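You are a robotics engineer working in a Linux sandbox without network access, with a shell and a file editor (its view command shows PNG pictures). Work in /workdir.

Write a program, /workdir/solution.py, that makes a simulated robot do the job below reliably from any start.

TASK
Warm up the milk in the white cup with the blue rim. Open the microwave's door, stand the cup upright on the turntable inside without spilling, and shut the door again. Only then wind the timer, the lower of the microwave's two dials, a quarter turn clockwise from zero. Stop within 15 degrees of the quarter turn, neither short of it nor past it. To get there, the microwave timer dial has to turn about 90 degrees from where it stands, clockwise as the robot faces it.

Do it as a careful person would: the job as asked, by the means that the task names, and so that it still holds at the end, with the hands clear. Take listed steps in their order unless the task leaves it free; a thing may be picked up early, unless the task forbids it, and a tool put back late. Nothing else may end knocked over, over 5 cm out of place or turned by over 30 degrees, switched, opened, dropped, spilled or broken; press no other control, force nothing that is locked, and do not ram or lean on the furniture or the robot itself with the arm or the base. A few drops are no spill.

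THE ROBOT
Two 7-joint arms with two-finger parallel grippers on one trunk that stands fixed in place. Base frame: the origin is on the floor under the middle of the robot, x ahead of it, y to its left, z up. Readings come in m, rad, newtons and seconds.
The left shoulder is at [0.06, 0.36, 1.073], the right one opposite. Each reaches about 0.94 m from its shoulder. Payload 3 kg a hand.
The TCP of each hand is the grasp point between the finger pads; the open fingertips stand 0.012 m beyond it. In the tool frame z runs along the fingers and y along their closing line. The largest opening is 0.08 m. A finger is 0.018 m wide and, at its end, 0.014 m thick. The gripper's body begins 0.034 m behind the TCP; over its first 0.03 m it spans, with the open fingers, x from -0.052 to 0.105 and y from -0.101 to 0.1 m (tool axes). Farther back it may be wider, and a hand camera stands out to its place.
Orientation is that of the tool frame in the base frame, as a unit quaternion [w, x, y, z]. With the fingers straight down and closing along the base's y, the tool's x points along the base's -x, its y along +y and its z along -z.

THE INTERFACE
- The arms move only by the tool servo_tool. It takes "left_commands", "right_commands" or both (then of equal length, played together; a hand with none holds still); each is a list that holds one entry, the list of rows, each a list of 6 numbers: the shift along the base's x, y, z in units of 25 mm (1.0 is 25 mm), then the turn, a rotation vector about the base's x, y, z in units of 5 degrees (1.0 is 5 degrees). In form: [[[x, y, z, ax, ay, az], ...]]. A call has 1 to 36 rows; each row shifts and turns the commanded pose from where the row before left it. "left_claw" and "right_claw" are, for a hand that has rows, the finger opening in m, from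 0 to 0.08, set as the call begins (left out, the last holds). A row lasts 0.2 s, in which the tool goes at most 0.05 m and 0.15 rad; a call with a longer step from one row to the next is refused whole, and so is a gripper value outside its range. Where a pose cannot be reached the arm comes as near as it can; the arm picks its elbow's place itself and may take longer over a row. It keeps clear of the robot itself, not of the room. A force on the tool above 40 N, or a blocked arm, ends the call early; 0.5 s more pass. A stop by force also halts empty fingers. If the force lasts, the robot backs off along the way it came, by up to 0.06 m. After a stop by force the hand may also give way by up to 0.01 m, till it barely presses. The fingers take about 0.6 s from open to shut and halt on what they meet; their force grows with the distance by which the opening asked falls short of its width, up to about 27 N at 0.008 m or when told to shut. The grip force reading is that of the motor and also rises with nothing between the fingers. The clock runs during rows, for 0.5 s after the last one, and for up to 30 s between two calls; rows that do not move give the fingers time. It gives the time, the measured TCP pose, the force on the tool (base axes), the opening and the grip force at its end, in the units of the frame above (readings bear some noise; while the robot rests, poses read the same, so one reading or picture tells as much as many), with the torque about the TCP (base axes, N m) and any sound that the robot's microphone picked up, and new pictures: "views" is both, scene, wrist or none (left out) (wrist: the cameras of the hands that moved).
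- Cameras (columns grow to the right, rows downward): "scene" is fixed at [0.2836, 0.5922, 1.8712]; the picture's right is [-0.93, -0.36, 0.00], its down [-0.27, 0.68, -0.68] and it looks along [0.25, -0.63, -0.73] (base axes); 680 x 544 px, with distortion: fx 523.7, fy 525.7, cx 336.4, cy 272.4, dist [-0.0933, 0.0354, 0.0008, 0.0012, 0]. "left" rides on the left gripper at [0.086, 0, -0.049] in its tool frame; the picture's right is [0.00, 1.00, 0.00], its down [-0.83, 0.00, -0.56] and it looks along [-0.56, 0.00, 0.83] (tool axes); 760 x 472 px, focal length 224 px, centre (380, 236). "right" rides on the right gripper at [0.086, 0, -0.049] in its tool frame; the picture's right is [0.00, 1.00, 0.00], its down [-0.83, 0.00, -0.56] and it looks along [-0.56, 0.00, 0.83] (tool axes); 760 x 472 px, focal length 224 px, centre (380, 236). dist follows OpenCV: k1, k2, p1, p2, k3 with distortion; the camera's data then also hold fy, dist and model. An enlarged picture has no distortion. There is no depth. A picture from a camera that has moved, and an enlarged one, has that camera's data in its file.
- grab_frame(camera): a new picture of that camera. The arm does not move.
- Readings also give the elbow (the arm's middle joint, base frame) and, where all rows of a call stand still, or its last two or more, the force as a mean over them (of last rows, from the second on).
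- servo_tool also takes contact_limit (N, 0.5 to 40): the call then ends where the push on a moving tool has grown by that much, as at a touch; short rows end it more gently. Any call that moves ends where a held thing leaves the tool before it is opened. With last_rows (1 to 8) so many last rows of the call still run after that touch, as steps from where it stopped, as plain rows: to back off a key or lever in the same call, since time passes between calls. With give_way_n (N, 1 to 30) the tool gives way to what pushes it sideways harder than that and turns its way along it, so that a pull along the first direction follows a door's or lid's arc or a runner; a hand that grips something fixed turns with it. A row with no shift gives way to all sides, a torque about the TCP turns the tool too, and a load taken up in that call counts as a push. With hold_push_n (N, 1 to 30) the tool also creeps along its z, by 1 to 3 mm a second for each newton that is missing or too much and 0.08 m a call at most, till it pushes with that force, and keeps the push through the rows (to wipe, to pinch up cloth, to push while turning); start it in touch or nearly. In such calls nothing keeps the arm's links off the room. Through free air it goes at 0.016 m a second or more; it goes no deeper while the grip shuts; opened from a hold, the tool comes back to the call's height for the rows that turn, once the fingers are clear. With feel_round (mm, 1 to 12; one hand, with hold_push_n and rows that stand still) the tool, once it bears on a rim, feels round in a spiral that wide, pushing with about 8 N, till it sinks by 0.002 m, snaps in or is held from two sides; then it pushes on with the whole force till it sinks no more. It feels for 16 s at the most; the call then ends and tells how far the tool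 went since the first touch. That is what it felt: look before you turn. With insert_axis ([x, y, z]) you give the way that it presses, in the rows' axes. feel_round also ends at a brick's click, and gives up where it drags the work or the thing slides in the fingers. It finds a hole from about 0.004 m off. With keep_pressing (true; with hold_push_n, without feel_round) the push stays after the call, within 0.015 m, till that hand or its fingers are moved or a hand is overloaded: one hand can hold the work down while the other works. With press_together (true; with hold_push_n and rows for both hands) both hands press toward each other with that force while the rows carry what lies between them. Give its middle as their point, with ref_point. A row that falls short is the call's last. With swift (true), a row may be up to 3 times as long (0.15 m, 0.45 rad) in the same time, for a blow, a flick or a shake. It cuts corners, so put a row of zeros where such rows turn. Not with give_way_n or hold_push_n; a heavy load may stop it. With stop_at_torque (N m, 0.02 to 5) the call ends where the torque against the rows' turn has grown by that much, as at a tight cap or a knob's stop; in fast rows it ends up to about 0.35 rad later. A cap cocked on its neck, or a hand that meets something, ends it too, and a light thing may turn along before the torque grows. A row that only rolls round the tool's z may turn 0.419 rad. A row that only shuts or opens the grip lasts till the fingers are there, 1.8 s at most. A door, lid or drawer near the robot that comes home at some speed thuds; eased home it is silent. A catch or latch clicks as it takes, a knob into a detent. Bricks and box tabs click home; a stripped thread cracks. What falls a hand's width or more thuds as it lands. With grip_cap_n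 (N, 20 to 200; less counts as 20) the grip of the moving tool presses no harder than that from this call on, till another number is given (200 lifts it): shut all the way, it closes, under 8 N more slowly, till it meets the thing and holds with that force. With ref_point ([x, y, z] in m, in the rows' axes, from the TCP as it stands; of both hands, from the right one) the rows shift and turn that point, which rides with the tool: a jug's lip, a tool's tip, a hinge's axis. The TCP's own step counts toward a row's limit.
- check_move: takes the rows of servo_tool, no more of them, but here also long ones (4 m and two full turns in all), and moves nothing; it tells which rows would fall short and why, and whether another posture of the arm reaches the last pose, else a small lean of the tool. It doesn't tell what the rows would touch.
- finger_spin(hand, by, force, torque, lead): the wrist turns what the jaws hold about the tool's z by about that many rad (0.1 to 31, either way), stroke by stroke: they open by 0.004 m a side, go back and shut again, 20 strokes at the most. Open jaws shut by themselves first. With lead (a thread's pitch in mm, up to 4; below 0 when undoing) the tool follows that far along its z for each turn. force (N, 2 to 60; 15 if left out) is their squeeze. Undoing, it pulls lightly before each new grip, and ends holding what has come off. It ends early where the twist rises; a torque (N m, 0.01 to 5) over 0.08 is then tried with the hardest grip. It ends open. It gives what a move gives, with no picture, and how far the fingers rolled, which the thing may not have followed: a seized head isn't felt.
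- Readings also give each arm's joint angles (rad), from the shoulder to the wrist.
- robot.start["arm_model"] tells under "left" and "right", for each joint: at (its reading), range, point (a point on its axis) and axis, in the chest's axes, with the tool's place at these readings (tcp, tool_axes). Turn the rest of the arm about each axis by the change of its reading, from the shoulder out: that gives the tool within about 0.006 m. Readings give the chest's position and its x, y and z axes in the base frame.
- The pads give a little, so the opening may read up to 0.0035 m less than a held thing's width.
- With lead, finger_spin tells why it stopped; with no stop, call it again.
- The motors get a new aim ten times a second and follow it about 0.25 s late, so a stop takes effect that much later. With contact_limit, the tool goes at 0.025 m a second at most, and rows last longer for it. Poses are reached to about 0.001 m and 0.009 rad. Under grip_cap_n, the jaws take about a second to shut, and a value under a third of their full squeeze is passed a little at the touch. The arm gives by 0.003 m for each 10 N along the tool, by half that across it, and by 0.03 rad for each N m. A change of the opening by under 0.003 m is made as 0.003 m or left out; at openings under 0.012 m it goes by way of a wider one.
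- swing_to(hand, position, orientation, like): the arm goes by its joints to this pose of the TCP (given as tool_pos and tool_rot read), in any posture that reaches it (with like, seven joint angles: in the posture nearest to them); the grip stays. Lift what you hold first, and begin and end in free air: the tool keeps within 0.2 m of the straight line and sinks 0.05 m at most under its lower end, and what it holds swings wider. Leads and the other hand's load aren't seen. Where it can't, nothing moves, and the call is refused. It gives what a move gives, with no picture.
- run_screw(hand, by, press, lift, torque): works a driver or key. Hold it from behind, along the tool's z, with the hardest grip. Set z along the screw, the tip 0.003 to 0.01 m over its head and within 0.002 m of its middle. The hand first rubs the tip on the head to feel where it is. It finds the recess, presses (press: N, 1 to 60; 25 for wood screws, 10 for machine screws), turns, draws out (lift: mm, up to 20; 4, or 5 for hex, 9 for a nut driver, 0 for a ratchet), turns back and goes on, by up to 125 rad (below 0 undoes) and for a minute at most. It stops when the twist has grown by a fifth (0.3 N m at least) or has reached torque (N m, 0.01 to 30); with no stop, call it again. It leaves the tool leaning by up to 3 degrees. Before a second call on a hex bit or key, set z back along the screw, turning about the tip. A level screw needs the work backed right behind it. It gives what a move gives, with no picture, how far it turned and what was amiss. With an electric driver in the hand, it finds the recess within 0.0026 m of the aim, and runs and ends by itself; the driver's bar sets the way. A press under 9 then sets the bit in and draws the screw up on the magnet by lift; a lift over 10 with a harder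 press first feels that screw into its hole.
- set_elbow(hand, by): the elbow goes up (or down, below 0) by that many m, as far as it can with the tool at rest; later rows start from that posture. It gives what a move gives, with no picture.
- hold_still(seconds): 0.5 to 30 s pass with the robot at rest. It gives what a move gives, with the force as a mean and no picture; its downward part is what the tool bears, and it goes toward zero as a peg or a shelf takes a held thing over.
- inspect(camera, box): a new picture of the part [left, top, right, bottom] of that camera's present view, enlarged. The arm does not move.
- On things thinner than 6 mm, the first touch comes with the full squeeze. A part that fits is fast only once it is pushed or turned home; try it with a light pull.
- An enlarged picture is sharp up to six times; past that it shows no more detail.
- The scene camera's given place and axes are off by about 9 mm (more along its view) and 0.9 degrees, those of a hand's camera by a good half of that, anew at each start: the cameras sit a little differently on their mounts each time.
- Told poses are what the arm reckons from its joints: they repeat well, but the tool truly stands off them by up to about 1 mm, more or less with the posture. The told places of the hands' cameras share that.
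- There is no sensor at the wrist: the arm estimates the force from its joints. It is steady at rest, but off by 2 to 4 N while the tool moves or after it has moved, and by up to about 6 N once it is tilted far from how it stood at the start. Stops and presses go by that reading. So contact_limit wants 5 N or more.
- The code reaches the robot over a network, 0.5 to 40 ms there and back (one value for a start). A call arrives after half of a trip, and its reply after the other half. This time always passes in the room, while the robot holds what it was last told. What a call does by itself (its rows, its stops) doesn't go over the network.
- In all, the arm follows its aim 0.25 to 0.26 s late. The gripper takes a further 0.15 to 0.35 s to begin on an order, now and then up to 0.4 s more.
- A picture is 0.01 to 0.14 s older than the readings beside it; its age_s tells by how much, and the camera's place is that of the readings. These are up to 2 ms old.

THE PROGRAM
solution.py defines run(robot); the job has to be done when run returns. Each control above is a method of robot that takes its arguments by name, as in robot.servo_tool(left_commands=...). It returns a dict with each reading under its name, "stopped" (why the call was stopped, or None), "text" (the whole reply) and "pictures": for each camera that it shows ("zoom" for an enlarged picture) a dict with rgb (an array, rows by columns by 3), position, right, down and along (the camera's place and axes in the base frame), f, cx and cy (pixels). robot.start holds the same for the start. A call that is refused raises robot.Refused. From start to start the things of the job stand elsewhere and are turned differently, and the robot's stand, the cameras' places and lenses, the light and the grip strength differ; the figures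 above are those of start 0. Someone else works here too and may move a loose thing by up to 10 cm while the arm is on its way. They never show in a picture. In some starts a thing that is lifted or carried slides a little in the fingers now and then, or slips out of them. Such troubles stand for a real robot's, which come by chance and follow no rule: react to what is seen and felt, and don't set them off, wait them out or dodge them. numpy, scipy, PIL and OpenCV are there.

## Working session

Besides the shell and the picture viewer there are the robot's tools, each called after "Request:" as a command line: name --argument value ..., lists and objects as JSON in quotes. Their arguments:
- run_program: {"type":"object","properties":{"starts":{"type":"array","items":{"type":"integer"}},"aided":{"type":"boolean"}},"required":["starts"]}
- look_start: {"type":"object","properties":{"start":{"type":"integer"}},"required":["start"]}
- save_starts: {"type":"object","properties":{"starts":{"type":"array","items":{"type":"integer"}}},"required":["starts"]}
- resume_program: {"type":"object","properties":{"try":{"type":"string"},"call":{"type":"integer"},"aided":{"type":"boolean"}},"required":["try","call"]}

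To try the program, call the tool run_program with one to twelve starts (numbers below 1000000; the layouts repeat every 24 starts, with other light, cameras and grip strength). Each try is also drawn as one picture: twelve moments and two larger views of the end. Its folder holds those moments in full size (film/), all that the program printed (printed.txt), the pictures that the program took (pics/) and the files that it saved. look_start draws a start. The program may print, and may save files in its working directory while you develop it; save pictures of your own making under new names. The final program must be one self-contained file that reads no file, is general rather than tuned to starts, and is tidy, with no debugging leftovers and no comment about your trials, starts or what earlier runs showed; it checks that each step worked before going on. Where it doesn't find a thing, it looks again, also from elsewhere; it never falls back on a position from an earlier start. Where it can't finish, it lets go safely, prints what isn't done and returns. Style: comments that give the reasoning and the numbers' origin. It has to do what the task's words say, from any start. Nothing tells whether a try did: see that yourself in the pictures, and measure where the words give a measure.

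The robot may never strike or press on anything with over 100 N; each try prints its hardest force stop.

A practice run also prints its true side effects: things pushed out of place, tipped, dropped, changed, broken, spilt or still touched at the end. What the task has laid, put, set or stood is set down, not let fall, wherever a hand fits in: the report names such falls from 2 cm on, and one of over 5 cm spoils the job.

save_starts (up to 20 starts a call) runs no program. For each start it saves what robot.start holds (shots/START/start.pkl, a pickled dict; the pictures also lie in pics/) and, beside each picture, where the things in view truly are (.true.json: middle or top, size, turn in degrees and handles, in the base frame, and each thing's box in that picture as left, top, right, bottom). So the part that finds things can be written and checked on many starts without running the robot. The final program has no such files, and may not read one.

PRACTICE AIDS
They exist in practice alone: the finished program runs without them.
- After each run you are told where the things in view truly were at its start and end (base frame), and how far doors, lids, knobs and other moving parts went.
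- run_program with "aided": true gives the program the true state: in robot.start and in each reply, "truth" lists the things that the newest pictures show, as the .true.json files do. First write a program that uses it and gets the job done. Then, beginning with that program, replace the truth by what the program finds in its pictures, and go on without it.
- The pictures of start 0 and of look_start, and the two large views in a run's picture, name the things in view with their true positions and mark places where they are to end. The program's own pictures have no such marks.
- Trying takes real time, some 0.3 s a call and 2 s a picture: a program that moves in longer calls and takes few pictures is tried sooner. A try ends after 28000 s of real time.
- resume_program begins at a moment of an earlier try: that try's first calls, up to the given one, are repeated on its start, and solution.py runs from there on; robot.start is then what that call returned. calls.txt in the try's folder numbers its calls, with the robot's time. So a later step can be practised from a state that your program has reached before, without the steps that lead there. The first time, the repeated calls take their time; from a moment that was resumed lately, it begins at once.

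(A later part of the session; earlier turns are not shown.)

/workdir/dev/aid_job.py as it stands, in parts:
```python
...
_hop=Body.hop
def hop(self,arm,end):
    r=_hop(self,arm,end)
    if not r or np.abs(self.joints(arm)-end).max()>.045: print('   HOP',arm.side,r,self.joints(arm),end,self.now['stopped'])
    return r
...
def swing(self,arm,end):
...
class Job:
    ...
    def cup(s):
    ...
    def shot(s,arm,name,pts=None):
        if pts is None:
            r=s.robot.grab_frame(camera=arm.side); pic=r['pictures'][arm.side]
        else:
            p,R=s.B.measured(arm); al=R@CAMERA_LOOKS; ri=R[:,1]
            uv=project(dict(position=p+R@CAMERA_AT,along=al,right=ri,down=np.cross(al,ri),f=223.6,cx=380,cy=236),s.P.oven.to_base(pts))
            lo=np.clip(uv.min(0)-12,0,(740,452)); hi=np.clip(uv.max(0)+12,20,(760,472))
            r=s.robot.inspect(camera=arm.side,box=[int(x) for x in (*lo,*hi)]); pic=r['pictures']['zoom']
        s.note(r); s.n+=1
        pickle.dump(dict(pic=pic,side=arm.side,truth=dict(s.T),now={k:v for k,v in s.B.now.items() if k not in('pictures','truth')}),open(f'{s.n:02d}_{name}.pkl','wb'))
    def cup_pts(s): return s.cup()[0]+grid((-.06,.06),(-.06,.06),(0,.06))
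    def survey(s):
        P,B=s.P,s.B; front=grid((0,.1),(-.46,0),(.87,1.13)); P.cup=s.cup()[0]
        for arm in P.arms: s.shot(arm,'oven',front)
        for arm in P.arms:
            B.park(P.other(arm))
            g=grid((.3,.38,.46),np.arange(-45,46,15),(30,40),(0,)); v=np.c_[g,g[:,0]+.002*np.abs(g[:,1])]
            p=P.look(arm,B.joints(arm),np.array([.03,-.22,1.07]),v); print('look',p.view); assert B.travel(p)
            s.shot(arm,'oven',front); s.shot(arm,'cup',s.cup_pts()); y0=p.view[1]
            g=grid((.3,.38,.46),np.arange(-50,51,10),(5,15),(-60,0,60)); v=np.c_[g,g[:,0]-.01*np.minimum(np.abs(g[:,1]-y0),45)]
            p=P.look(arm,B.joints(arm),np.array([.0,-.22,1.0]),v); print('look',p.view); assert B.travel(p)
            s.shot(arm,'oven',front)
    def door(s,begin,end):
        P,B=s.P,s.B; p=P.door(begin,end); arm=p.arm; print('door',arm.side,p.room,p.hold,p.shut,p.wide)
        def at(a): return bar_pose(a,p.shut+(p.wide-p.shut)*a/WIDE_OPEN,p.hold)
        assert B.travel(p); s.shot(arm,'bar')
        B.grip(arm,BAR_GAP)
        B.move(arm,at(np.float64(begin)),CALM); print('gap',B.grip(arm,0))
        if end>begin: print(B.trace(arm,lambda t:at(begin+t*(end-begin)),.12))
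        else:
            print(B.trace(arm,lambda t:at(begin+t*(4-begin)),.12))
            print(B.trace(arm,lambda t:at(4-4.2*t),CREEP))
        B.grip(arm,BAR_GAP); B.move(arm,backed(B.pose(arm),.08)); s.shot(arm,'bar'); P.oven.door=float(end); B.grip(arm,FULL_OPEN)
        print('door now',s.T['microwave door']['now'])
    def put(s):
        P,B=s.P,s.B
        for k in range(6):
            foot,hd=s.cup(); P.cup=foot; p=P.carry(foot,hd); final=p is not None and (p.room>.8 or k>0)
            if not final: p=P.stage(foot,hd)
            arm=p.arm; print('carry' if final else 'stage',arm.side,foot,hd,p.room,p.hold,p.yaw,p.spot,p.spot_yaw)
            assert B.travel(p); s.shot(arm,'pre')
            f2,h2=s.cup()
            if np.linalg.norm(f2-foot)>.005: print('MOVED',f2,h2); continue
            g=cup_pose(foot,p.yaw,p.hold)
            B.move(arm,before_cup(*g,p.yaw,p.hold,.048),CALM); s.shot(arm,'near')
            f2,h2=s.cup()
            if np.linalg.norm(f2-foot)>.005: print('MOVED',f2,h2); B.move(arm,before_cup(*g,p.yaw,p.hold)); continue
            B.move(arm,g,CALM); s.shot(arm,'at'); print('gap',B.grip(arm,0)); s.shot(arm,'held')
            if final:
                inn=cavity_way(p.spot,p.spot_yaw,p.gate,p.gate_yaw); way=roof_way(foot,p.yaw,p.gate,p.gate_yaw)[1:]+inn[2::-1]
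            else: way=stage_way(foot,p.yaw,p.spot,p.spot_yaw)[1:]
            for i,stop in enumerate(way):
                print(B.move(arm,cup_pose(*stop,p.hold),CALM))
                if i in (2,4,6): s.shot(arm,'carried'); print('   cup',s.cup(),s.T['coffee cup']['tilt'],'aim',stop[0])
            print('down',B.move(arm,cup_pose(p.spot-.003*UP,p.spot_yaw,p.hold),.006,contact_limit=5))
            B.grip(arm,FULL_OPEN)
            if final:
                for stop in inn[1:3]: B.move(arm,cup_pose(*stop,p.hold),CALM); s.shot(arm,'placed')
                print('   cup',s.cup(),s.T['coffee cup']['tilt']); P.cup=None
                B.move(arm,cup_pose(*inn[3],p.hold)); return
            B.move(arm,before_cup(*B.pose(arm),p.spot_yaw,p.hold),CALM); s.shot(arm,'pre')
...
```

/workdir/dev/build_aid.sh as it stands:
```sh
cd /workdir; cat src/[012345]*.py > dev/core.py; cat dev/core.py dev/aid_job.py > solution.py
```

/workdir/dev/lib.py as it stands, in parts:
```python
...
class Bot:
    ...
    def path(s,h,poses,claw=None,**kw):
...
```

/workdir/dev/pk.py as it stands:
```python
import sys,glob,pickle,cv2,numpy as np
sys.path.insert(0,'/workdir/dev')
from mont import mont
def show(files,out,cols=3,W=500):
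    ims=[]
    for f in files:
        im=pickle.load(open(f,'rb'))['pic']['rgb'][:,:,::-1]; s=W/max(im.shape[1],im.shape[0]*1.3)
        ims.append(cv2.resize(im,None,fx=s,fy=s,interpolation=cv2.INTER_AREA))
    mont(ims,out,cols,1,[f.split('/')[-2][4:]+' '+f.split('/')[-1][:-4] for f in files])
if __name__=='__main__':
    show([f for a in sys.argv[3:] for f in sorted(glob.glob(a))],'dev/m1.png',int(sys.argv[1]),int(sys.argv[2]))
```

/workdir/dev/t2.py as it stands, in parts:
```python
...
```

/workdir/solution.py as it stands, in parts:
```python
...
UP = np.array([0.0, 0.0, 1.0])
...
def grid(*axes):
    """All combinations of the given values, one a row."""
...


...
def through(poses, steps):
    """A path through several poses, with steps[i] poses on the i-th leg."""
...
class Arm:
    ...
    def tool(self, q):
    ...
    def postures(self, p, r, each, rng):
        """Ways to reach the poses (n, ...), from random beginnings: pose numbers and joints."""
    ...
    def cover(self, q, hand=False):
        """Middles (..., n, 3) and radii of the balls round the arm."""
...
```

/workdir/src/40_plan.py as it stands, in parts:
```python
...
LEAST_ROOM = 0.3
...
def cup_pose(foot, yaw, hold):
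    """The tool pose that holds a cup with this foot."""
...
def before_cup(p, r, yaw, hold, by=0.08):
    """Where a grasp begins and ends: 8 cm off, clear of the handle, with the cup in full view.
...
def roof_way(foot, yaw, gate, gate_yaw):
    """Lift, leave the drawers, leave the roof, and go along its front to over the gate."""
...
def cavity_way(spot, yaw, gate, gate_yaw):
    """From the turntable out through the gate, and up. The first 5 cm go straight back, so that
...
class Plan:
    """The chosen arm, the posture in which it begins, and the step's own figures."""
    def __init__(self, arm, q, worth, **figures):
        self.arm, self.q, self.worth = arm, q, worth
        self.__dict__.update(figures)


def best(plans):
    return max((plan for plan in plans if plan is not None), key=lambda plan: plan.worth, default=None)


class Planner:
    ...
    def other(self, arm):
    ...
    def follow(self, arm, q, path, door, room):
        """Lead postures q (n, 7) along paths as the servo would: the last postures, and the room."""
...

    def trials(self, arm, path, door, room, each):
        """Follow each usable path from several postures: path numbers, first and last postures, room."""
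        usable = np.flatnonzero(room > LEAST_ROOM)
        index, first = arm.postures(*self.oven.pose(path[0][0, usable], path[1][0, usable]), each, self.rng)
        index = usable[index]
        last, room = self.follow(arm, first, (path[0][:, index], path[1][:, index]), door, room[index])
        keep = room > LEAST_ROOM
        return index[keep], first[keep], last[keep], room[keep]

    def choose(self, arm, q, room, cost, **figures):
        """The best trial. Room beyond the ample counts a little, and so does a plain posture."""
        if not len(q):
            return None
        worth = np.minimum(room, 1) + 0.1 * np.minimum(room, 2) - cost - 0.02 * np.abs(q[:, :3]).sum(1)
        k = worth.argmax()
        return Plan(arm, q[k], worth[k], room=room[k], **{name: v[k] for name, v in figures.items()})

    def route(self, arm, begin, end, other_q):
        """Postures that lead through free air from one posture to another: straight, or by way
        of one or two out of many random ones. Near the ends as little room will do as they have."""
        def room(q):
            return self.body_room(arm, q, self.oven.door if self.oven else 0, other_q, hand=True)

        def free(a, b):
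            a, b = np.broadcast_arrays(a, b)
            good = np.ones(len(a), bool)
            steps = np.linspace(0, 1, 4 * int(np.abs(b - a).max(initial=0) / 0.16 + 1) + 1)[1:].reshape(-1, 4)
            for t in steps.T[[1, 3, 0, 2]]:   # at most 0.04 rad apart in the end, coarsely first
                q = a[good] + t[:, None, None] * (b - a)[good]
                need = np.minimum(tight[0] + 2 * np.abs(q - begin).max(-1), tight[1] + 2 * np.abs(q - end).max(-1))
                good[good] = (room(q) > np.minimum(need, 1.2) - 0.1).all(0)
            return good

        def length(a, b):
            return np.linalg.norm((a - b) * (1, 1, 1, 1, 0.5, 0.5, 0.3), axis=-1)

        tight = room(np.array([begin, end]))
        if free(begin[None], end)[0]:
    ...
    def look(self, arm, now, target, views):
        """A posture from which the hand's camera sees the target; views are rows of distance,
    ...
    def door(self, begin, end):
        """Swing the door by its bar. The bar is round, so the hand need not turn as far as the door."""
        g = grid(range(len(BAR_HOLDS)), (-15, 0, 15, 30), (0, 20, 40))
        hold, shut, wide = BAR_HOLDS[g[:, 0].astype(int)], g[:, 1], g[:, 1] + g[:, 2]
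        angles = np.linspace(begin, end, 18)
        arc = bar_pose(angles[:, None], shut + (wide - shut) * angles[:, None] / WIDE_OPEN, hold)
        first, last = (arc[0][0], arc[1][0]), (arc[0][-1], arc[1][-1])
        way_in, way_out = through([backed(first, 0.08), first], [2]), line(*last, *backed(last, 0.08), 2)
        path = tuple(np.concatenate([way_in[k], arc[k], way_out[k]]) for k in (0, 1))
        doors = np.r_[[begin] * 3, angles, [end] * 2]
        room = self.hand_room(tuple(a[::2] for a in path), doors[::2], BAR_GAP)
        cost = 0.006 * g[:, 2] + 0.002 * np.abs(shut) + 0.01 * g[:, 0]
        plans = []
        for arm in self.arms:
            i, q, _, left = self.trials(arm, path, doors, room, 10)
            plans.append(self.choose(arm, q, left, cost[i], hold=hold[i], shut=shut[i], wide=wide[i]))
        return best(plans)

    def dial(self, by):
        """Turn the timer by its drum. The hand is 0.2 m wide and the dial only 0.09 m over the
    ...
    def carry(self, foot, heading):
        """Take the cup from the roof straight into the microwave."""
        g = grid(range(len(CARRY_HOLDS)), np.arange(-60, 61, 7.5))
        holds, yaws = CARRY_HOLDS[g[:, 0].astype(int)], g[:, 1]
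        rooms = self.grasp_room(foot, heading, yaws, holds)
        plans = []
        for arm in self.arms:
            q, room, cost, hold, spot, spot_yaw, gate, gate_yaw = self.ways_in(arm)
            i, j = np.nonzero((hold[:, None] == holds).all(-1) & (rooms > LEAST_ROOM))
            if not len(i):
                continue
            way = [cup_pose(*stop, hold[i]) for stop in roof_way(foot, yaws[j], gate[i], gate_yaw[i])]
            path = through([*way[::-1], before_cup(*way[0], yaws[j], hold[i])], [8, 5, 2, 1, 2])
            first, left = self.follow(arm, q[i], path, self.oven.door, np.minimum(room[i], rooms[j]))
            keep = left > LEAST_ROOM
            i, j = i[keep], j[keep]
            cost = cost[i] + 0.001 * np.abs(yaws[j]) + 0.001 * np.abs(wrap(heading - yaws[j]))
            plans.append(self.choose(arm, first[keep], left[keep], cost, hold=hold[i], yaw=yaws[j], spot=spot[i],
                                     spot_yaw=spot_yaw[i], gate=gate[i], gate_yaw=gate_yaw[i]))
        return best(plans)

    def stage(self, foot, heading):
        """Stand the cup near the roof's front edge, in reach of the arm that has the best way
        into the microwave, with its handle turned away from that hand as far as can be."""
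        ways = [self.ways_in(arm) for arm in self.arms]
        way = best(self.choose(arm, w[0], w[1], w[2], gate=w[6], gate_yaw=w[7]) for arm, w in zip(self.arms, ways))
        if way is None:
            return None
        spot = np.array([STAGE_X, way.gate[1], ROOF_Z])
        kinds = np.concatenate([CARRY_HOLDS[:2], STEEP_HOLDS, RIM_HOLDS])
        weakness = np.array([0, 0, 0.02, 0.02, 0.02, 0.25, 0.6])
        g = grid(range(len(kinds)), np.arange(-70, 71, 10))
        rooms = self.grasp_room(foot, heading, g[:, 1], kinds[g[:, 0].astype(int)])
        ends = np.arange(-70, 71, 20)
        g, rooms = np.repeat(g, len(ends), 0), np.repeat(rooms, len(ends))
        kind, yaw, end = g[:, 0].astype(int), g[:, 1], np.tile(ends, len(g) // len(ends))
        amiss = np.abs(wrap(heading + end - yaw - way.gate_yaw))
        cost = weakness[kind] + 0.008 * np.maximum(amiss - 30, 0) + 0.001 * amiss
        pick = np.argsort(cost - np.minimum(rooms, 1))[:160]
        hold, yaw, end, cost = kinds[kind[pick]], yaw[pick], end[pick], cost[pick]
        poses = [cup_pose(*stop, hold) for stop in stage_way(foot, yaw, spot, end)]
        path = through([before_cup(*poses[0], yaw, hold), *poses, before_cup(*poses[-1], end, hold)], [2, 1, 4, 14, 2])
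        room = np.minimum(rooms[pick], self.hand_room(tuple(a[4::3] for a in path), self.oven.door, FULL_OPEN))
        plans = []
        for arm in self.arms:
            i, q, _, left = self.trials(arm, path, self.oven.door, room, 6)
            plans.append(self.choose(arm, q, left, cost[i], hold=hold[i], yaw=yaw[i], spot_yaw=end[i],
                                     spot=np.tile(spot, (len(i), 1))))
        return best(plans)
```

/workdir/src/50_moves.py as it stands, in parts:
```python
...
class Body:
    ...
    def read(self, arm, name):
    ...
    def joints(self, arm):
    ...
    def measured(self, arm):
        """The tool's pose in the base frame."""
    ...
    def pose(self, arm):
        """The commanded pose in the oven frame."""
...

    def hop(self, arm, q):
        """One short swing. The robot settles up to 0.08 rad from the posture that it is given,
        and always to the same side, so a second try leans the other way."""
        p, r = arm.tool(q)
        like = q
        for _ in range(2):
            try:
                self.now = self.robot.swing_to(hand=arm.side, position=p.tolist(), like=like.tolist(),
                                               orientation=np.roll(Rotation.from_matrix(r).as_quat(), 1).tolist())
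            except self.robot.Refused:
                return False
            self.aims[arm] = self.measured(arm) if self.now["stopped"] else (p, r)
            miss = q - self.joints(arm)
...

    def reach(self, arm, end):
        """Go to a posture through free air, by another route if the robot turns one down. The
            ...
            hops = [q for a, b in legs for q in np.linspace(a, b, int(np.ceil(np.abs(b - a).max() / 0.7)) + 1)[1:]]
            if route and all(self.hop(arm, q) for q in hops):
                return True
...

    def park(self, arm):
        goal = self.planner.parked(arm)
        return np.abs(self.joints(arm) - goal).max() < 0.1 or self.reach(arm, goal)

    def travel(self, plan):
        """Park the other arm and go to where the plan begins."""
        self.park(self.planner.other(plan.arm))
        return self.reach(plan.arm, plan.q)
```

View /workdir/dev/m2.png

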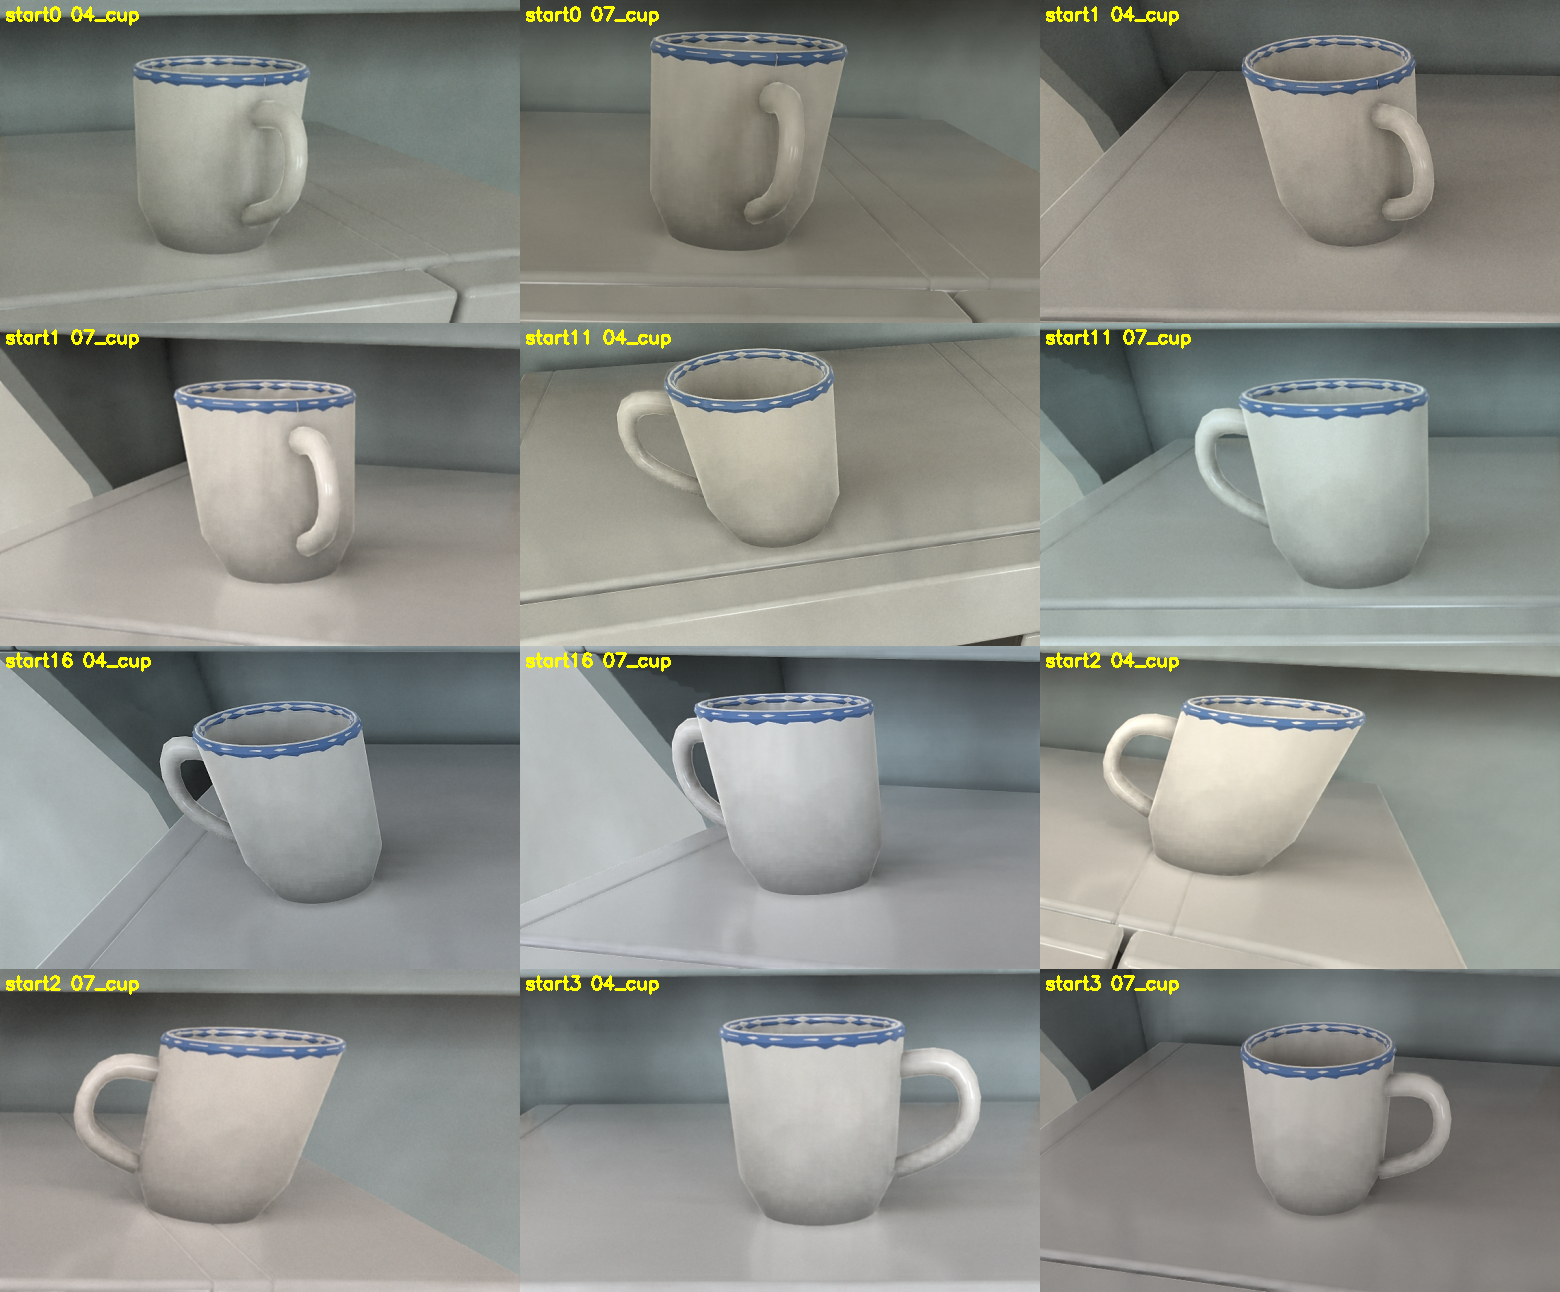

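View /workdir/dev/m1.png

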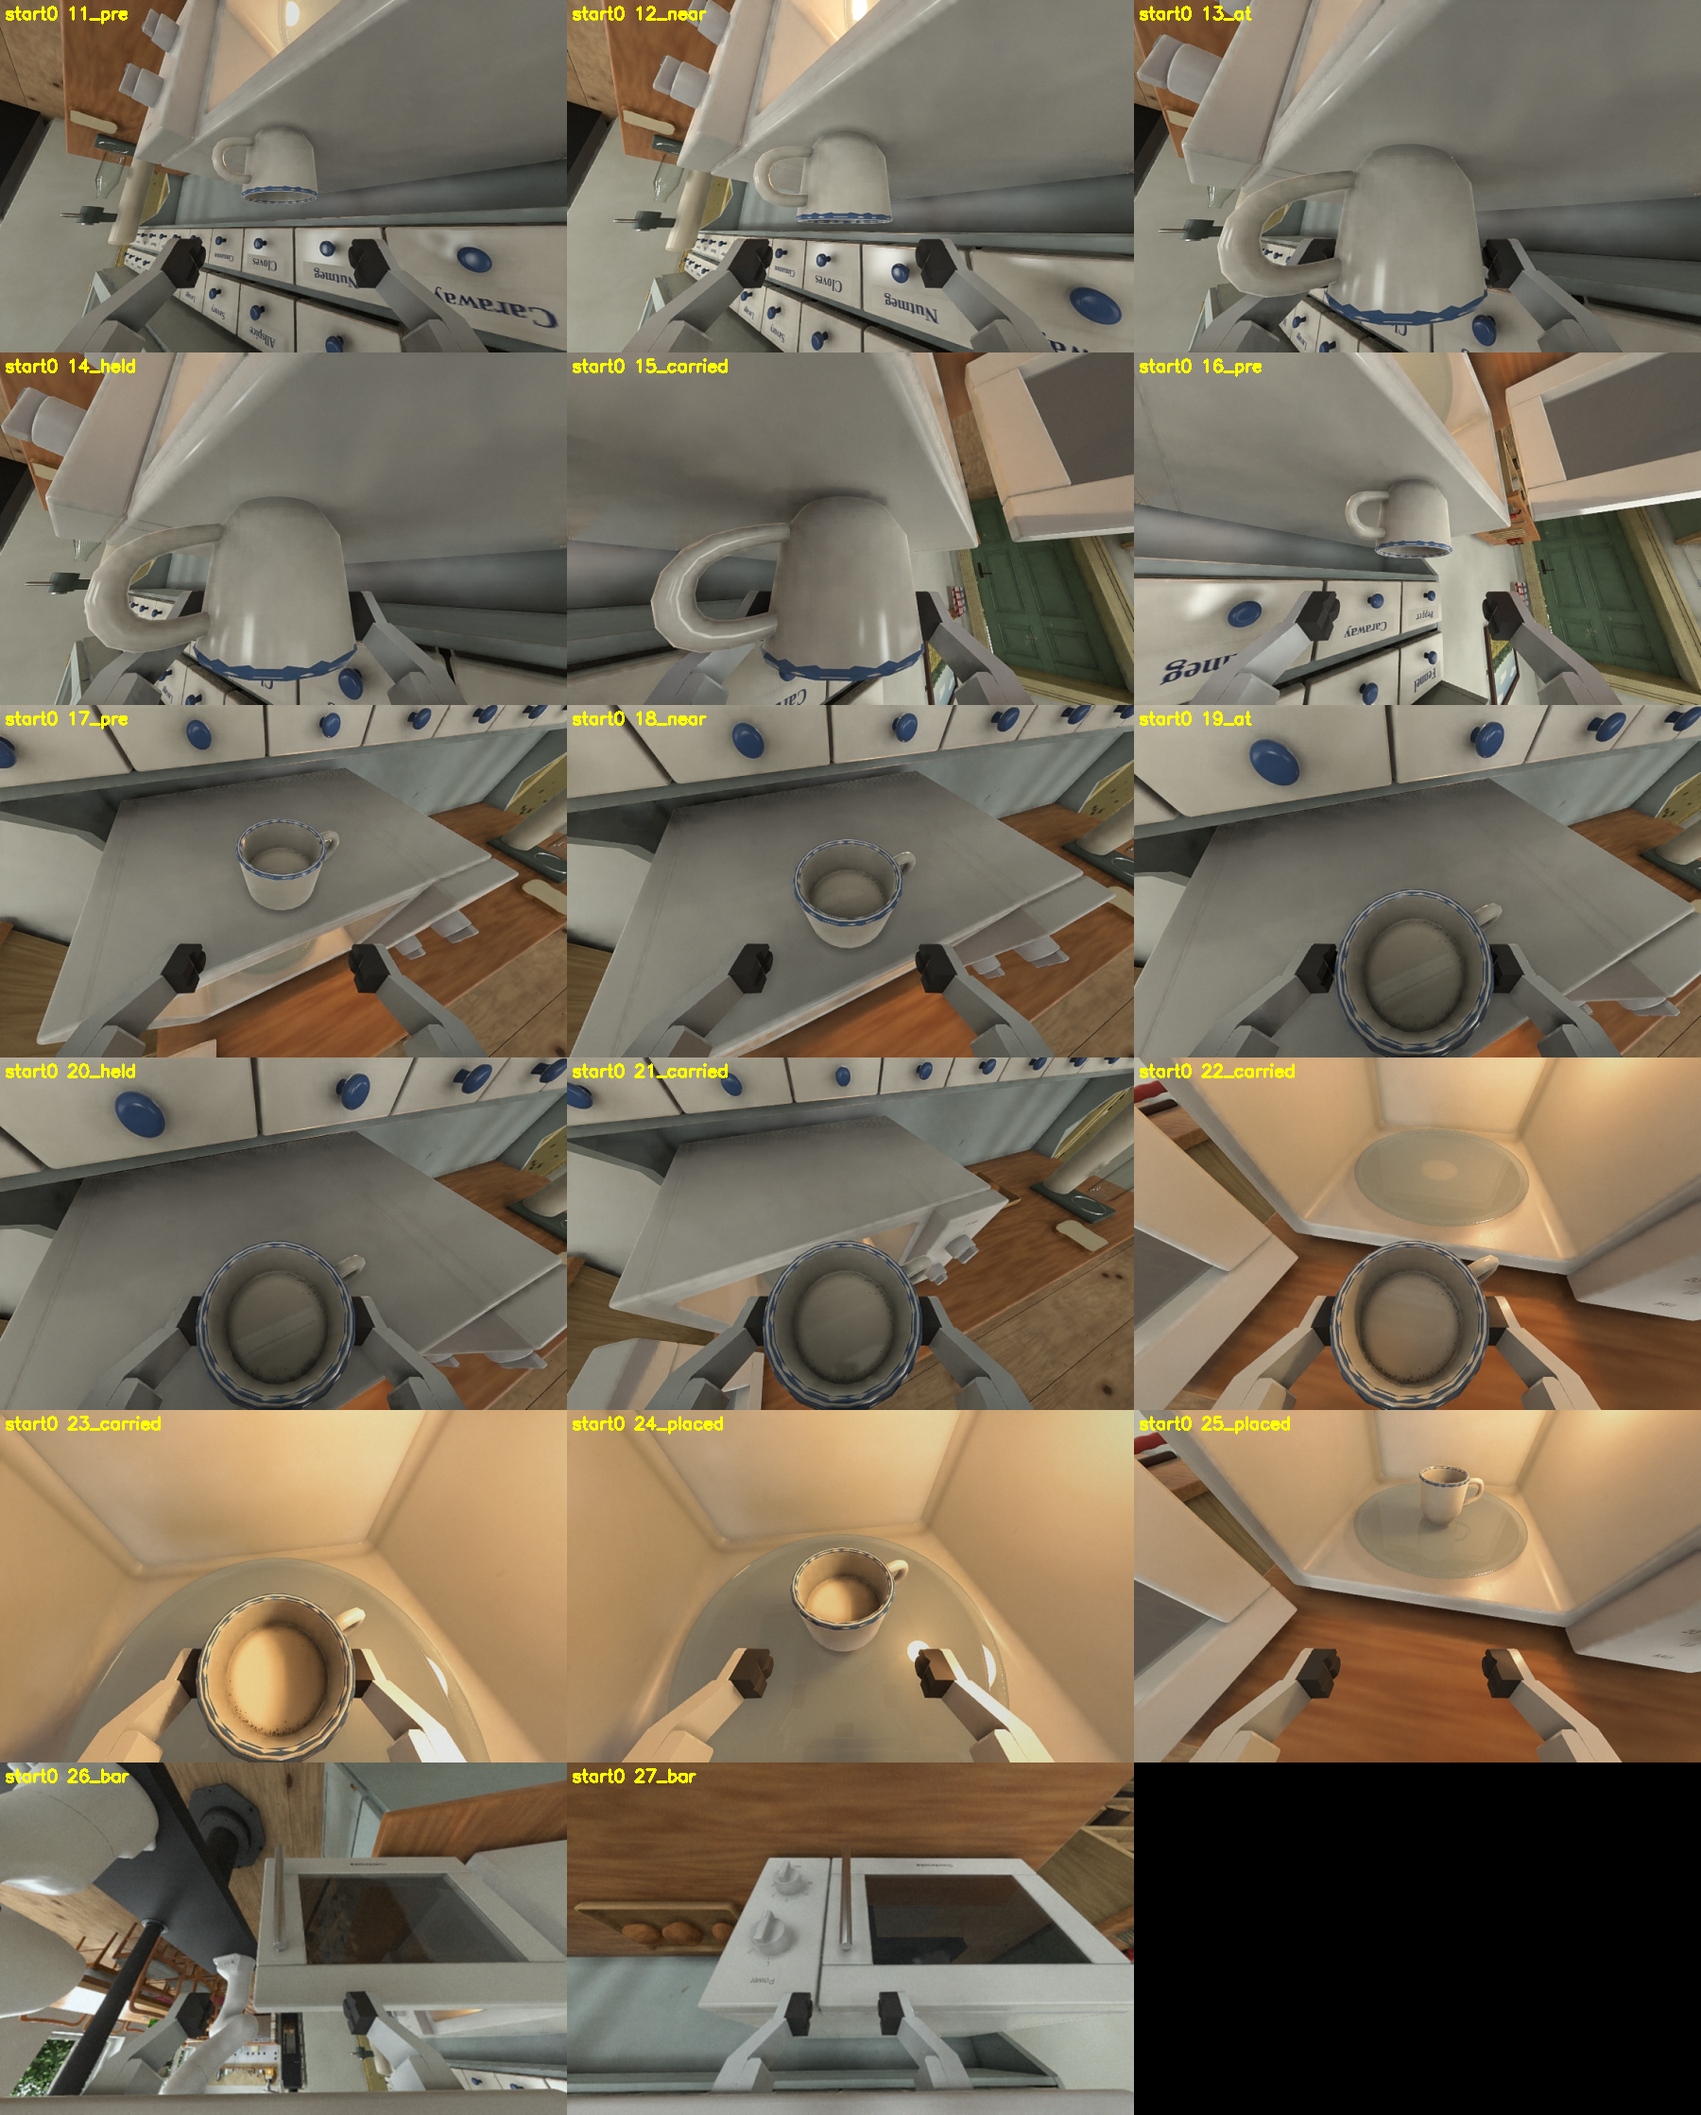

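```bash
cd /workdir
python - <<'EOF'
s=open('/workdir/src/40_plan.py').read()
old=s[s.index('    def trials('):s.index('    def route(')]
new='''    def trials(self, arm, path, door, room, each):
        """Follow each usable path from several postures: path numbers, first and last postures, room."""
        usable = np.flatnonzero(room > LEAST_ROOM)
        index, first = arm.postures(*self.oven.pose(path[0][0, usable], path[1][0, usable]), each, self.rng)
        index = usable[index]
        last, room = self.follow(arm, first, pick(path, index), door, room[index])
        keep = room > LEAST_ROOM
        return index[keep], first[keep], last[keep], room[keep]

    def choose(self, arm, q, room, cost, **figures):
        """The best trial. Room beyond the ample counts a little, and so does a plain posture;
        with the upper arm upright the robot does not keep to the posture that it is given."""
        if not len(q):
            return None
        worth = (np.minimum(room, 1) + 0.1 * np.minimum(room, 2) - cost
                 - 0.02 * np.abs(q[:, :3]).sum(1) - 0.05 * (np.abs(q[:, 1]) < 0.15))
        k = worth.argmax()
        return Plan(arm, q[k], worth[k], room=room[k], **{name: v[k] for name, v in figures.items()})

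    def search(self, path, door, room, cost, each, **figures):
        """The best of a family of paths, for either arm. The tighter it is, the longer the search."""
        plan = None
        for enough in (1.0, 0.9, 0.7, 0.5, 0.0):
            for arm in self.arms:
                i, q, _, left = self.trials(arm, path, door, room, each)
                plan = best([plan, self.choose(arm, q, left, cost[i], number=i, **{n: v[i] for n, v in figures.items()})])
            if plan and plan.room > enough:
                plan.path, plan.door = pick(path, [plan.number]), door
                break
        return plan

    def holds(self, plan, q):
        """Whether a plan is still good from the posture that the arm has really taken."""
        room = self.follow(plan.arm, q[None], plan.path, plan.door, [9.0])[1][0]
        return room > max(LEAST_ROOM, min(plan.room, 1) - 0.35)

'''
s=s.replace(old,new)
s=s.replace('''        plans = []
        for arm in self.arms:
            i, q, _, left = self.trials(arm, path, doors, room, 10)
            plans.append(self.choose(arm, q, left, cost[i], hold=hold[i], shut=shut[i], wide=wide[i]))
        return best(plans)
''','''        return self.search(path, doors, room, cost, 10, hold=hold, shut=shut, wide=wide)
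''')
s=s.replace('''        plans = []
        for arm in self.arms:
            i, q, _, left = self.trials(arm, path, 0.0, room, 30)
            plans.append(self.choose(arm, q, left, 0.005 * np.abs(g[i, 1]) + 0.005 * pitch[i],
                                     pitch=pitch[i], begin=begin[i]))
        return best(plans)
''','''        return self.search(path, 0.0, room, 0.005 * (np.abs(g[:, 1]) + pitch), 30, pitch=pitch, begin=begin)
''')
s=s.replace('''        plans = []
        for arm in self.arms:
            i, q, _, left = self.trials(arm, path, self.oven.door, room, 6)
            plans.append(self.choose(arm, q, left, cost[i], hold=hold[i], yaw=yaw[i], spot_yaw=end[i],
                                     spot=np.tile(spot, (len(i), 1))))
        return best(plans)
''','''        return self.search(path, self.oven.door, room, cost, 5, hold=hold, yaw=yaw, spot_yaw=end,
                           spot=np.tile(spot, (len(yaw), 1)))
''')
s=s.replace('''        pick = np.argsort(cost - np.minimum(rooms, 1))[:160]
        hold, yaw, end, cost = kinds[kind[pick]], yaw[pick], end[pick], cost[pick]''','''        few = np.argsort(cost - np.minimum(rooms, 1))[:260]
        hold, yaw, end, cost = kinds[kind[few]], yaw[few], end[few], cost[few]''').replace('np.minimum(rooms[pick],','np.minimum(rooms[few],')
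s=s.replace('''                                     spot_yaw=spot_yaw[i], gate=gate[i], gate_yaw=gate_yaw[i]))
        return best(plans)
''','''                                     spot_yaw=spot_yaw[i], gate=gate[i], gate_yaw=gate_yaw[i]))
        plan = best(plans)
        if plan:
            stops = (roof_way(foot, plan.yaw, plan.gate, plan.gate_yaw)
                     + cavity_way(plan.spot, plan.spot_yaw, plan.gate, plan.gate_yaw)[2::-1])
            poses = [cup_pose(*stop, plan.hold[None]) for stop in stops]
            plan.path = through([before_cup(*poses[0], plan.yaw, plan.hold[None]), *poses], [2, 1, 2, 5, 8, 6, 6, 2])
            plan.door = self.oven.door
        return plan
''')
s=s.replace('''def best(plans):''','''def pick(path, index):
    return path[0][:, index], path[1][:, index]


def best(plans):''')
s=s.replace('''        self.arm, self.q, self.worth = arm, q, worth
''','''        self.arm, self.q, self.worth, self.path = arm, q, worth, None
''')
open('/workdir/src/40_plan.py','w').write(s)

s=open('/workdir/src/50_moves.py').read()
i=s.index('    def hop('); j=s.index('    def reach(')
s=s[:i]+'''    def astray(self, arm, q):
        """How far (m) any part of the arm stands from where posture q would have it."""
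        return np.linalg.norm(arm.cover(q)[0] - arm.cover(self.joints(arm))[0], axis=1).max()

    def hop(self, arm, q, within):
        """One short swing. The robot lets its elbow settle a little off the posture that it is
        given, always to the same side, so further tries lean the other way."""
        p, r = arm.tool(q)
        like = q
        for _ in range(4):
            try:
                self.now = self.robot.swing_to(hand=arm.side, position=p.tolist(), like=like.tolist(),
                                               orientation=np.roll(Rotation.from_matrix(r).as_quat(), 1).tolist())
            except self.robot.Refused:
                return False
            self.aims[arm] = self.measured(arm) if self.now["stopped"] else (p, r)
            if self.now["stopped"] or not within < self.astray(arm, q) < 0.08:
                break
            like = np.clip(like + 1.2 * (q - self.joints(arm)), arm.low, arm.high)
        return not self.now["stopped"] and self.astray(arm, q) < 0.04

'''+s[j:]
s=s.replace("all(self.hop(arm, q) for q in hops):","all(self.hop(arm, q, 0.008 if q is hops[-1] else 0.02) for q in hops):")
s=s.replace("return np.abs(self.joints(arm) - goal).max() < 0.1 or","return self.astray(arm, goal) < 0.04 or")
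s=s.replace('''        self.park(self.planner.other(plan.arm))
        return self.reach(plan.arm, plan.q)''','''        return (self.park(self.planner.other(plan.arm)) and self.reach(plan.arm, plan.q)
                and (plan.path is None or self.planner.holds(plan, self.joints(plan.arm))))''')
open('/workdir/src/50_moves.py','w').write(s)

s=open('/workdir/dev/aid_job.py').read()
s=s.replace('''def hop(self,arm,end):
    r=_hop(self,arm,end)
    if not r or np.abs(self.joints(arm)-end).max()>.045: print('   HOP',''','''def hop(self,arm,end,w):
    r=_hop(self,arm,end,w)
    if not r or self.astray(arm,end)>w: print('   HOP',self.astray(arm,end).round(3),''')
s=s.replace('''            lo=np.clip(uv.min(0)-12,0,(740,452)); hi=np.clip(uv.max(0)+12,20,(760,472))
''','''            lo=np.clip(uv.min(0)-12,0,(740,452)); hi=np.clip(uv.max(0)+12,20,(760,472))
            half=((hi-lo)/(760,472)).max()*np.array([380,236]); mid=np.clip((lo+hi)/2,half,(760,472)-half); lo,hi=mid-half,mid+half
''')
s=s.replace('''            foot,hd=s.cup(); P.cup=foot; p=P.carry''','''            foot,hd=s.cup(); P.cup=foot
            g=grid((.2,.26,.32),np.arange(-60,61,15),(30,38,46),(0,)); v=np.c_[g,g[:,0]+.001*np.abs(g[:,1])-.004*g[:,2]]
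            p=best(P.look(a,B.joints(a),foot+.04*UP,v) for a in P.arms); print('look',p.arm.side,p.view)
            if B.travel(p): s.shot(p.arm,'cup',s.cup_pts())
            foot,hd=s.cup(); P.cup=foot; p=P.carry''')
s=s.replace("assert B.travel(p); s.shot(arm,'pre')","\n            if not B.travel(p): print('TRAVEL FAILED'); continue\n            s.shot(arm,'pre')").replace("            \n            if not","            if not")
s=s.replace("if i in (2,4,6): s.shot(arm,'carried'); print('   cup',s.cup(),s.T['coffee cup']['tilt'],'aim',stop[0])","if i in (0,2,3,4,6): s.shot(arm,'carried'); print('   cup',i,s.cup(),s.T['coffee cup']['tilt'],'off',s.cup()[0]-stop[0])")
s=s.replace("for k in range(6):","for k in range(9):")
s=s.replace("p=P.door(begin,end); arm=p.arm; print('door',arm.side,p.room,p.hold,p.shut,p.wide)","\n        for k in range(3):\n            p=P.door(begin,end); arm=p.arm; print('door',arm.side,p.room,p.hold,p.shut,p.wide)\n            if B.travel(p): break\n            print('TRAVEL FAILED')\n        else: assert 0").replace("assert B.travel(p); s.shot(arm,'bar')","s.shot(arm,'bar')").replace("P,B=s.P,s.B; \n","P,B=s.P,s.B\n")
s=s.replace("(5,15),(-60,0,60)","(15,25),(-60,0,60)").replace("s.shot(arm,'oven',front); s.shot(arm,'cup',s.cup_pts());","s.shot(arm,'oven',front); s.shot(arm,'wide');")
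open('/workdir/dev/aid_job.py','w').write(s)
EOF
sh dev/build_aid.sh; python -m py_compile solution.py; python dev/t2.py 0 1 3 16
```

```text
== 0 [0.69 0.22 0.   0.  ] [ 0.086 -0.27 ] -172
  door L w1.08 r1.12 hold=[ 68.    180.      1.074] shut=0.0 wide=0.0
  dial L w1.10 r1.40 pitch=0.0 begin=-22.5 0.6
  stage R w0.66 r1.30 hold=[45.     0.     0.053  0.003] yaw=-40.0 spot_yaw=50 -> -82.0
  carry R w0.96 r0.98 hold=[18.     0.     0.046  0.006] yaw=-22.5 spot_yaw=-10.0 off 0.000 4.6
== 1 [ 0.62  0.22  0.   45.  ] [ 0.115 -0.153] -139
  door R w0.88 r0.93 hold=[ 68.    180.      1.074] shut=0.0 wide=20.0
  dial R w1.12 r1.40 pitch=0.0 begin=-22.5 0.7
  stage L w0.03 r1.93 hold=[45.     0.     0.053  0.003] yaw=10.0 spot_yaw=-50 -> 161.0
  stage L w0.47 r1.93 hold=[45.     0.     0.053  0.003] yaw=0.0 spot_yaw=-50 -> 111.0
  stage L w0.69 r1.36 hold=[ 52.    180.      0.053   0.   ] yaw=-20.0 spot_yaw=-50 -> 81.0
  carry R w0.64 r1.11 hold=[18.     0.     0.046  0.006] yaw=22.5 spot_yaw=20.0 off 0.065 4.9
== 3 [ 0.79 -0.08  0.    0.  ] [ 0.119 -0.196] -98
  door R w0.45 r0.75 hold=[22.  0.  1.] shut=-15.0 wide=25.0
  dial R w0.67 r0.72 pitch=0.0 begin=-12.5 0.9
  carry R w0.94 r1.05 hold=[18.     0.     0.046  0.006] yaw=-45.0 spot_yaw=-10.0 off 0.000 3.2
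== 16 [ 0.62  0.36  0.   45.  ] [ 0.129 -0.104] 80
  door L w0.77 r0.77 hold=[ 68.    180.      1.074] shut=-15.0 wide=-15.0
  dial R w1.08 r1.06 pitch=0.0 begin=-22.5 1.0
  carry L w0.28 r0.76 hold=[26.     0.     0.043  0.008] yaw=37.5 spot_yaw=20.0 off 0.080 2.7
  stage L w1.15 r1.94 hold=[26.     0.     0.043  0.008] yaw=30.0 spot_yaw=-10 -> 40.0
  carry L w0.32 r0.76 hold=[26.     0.     0.043  0.008] yaw=22.5 spot_yaw=20.0 off 0.080 3.8
```

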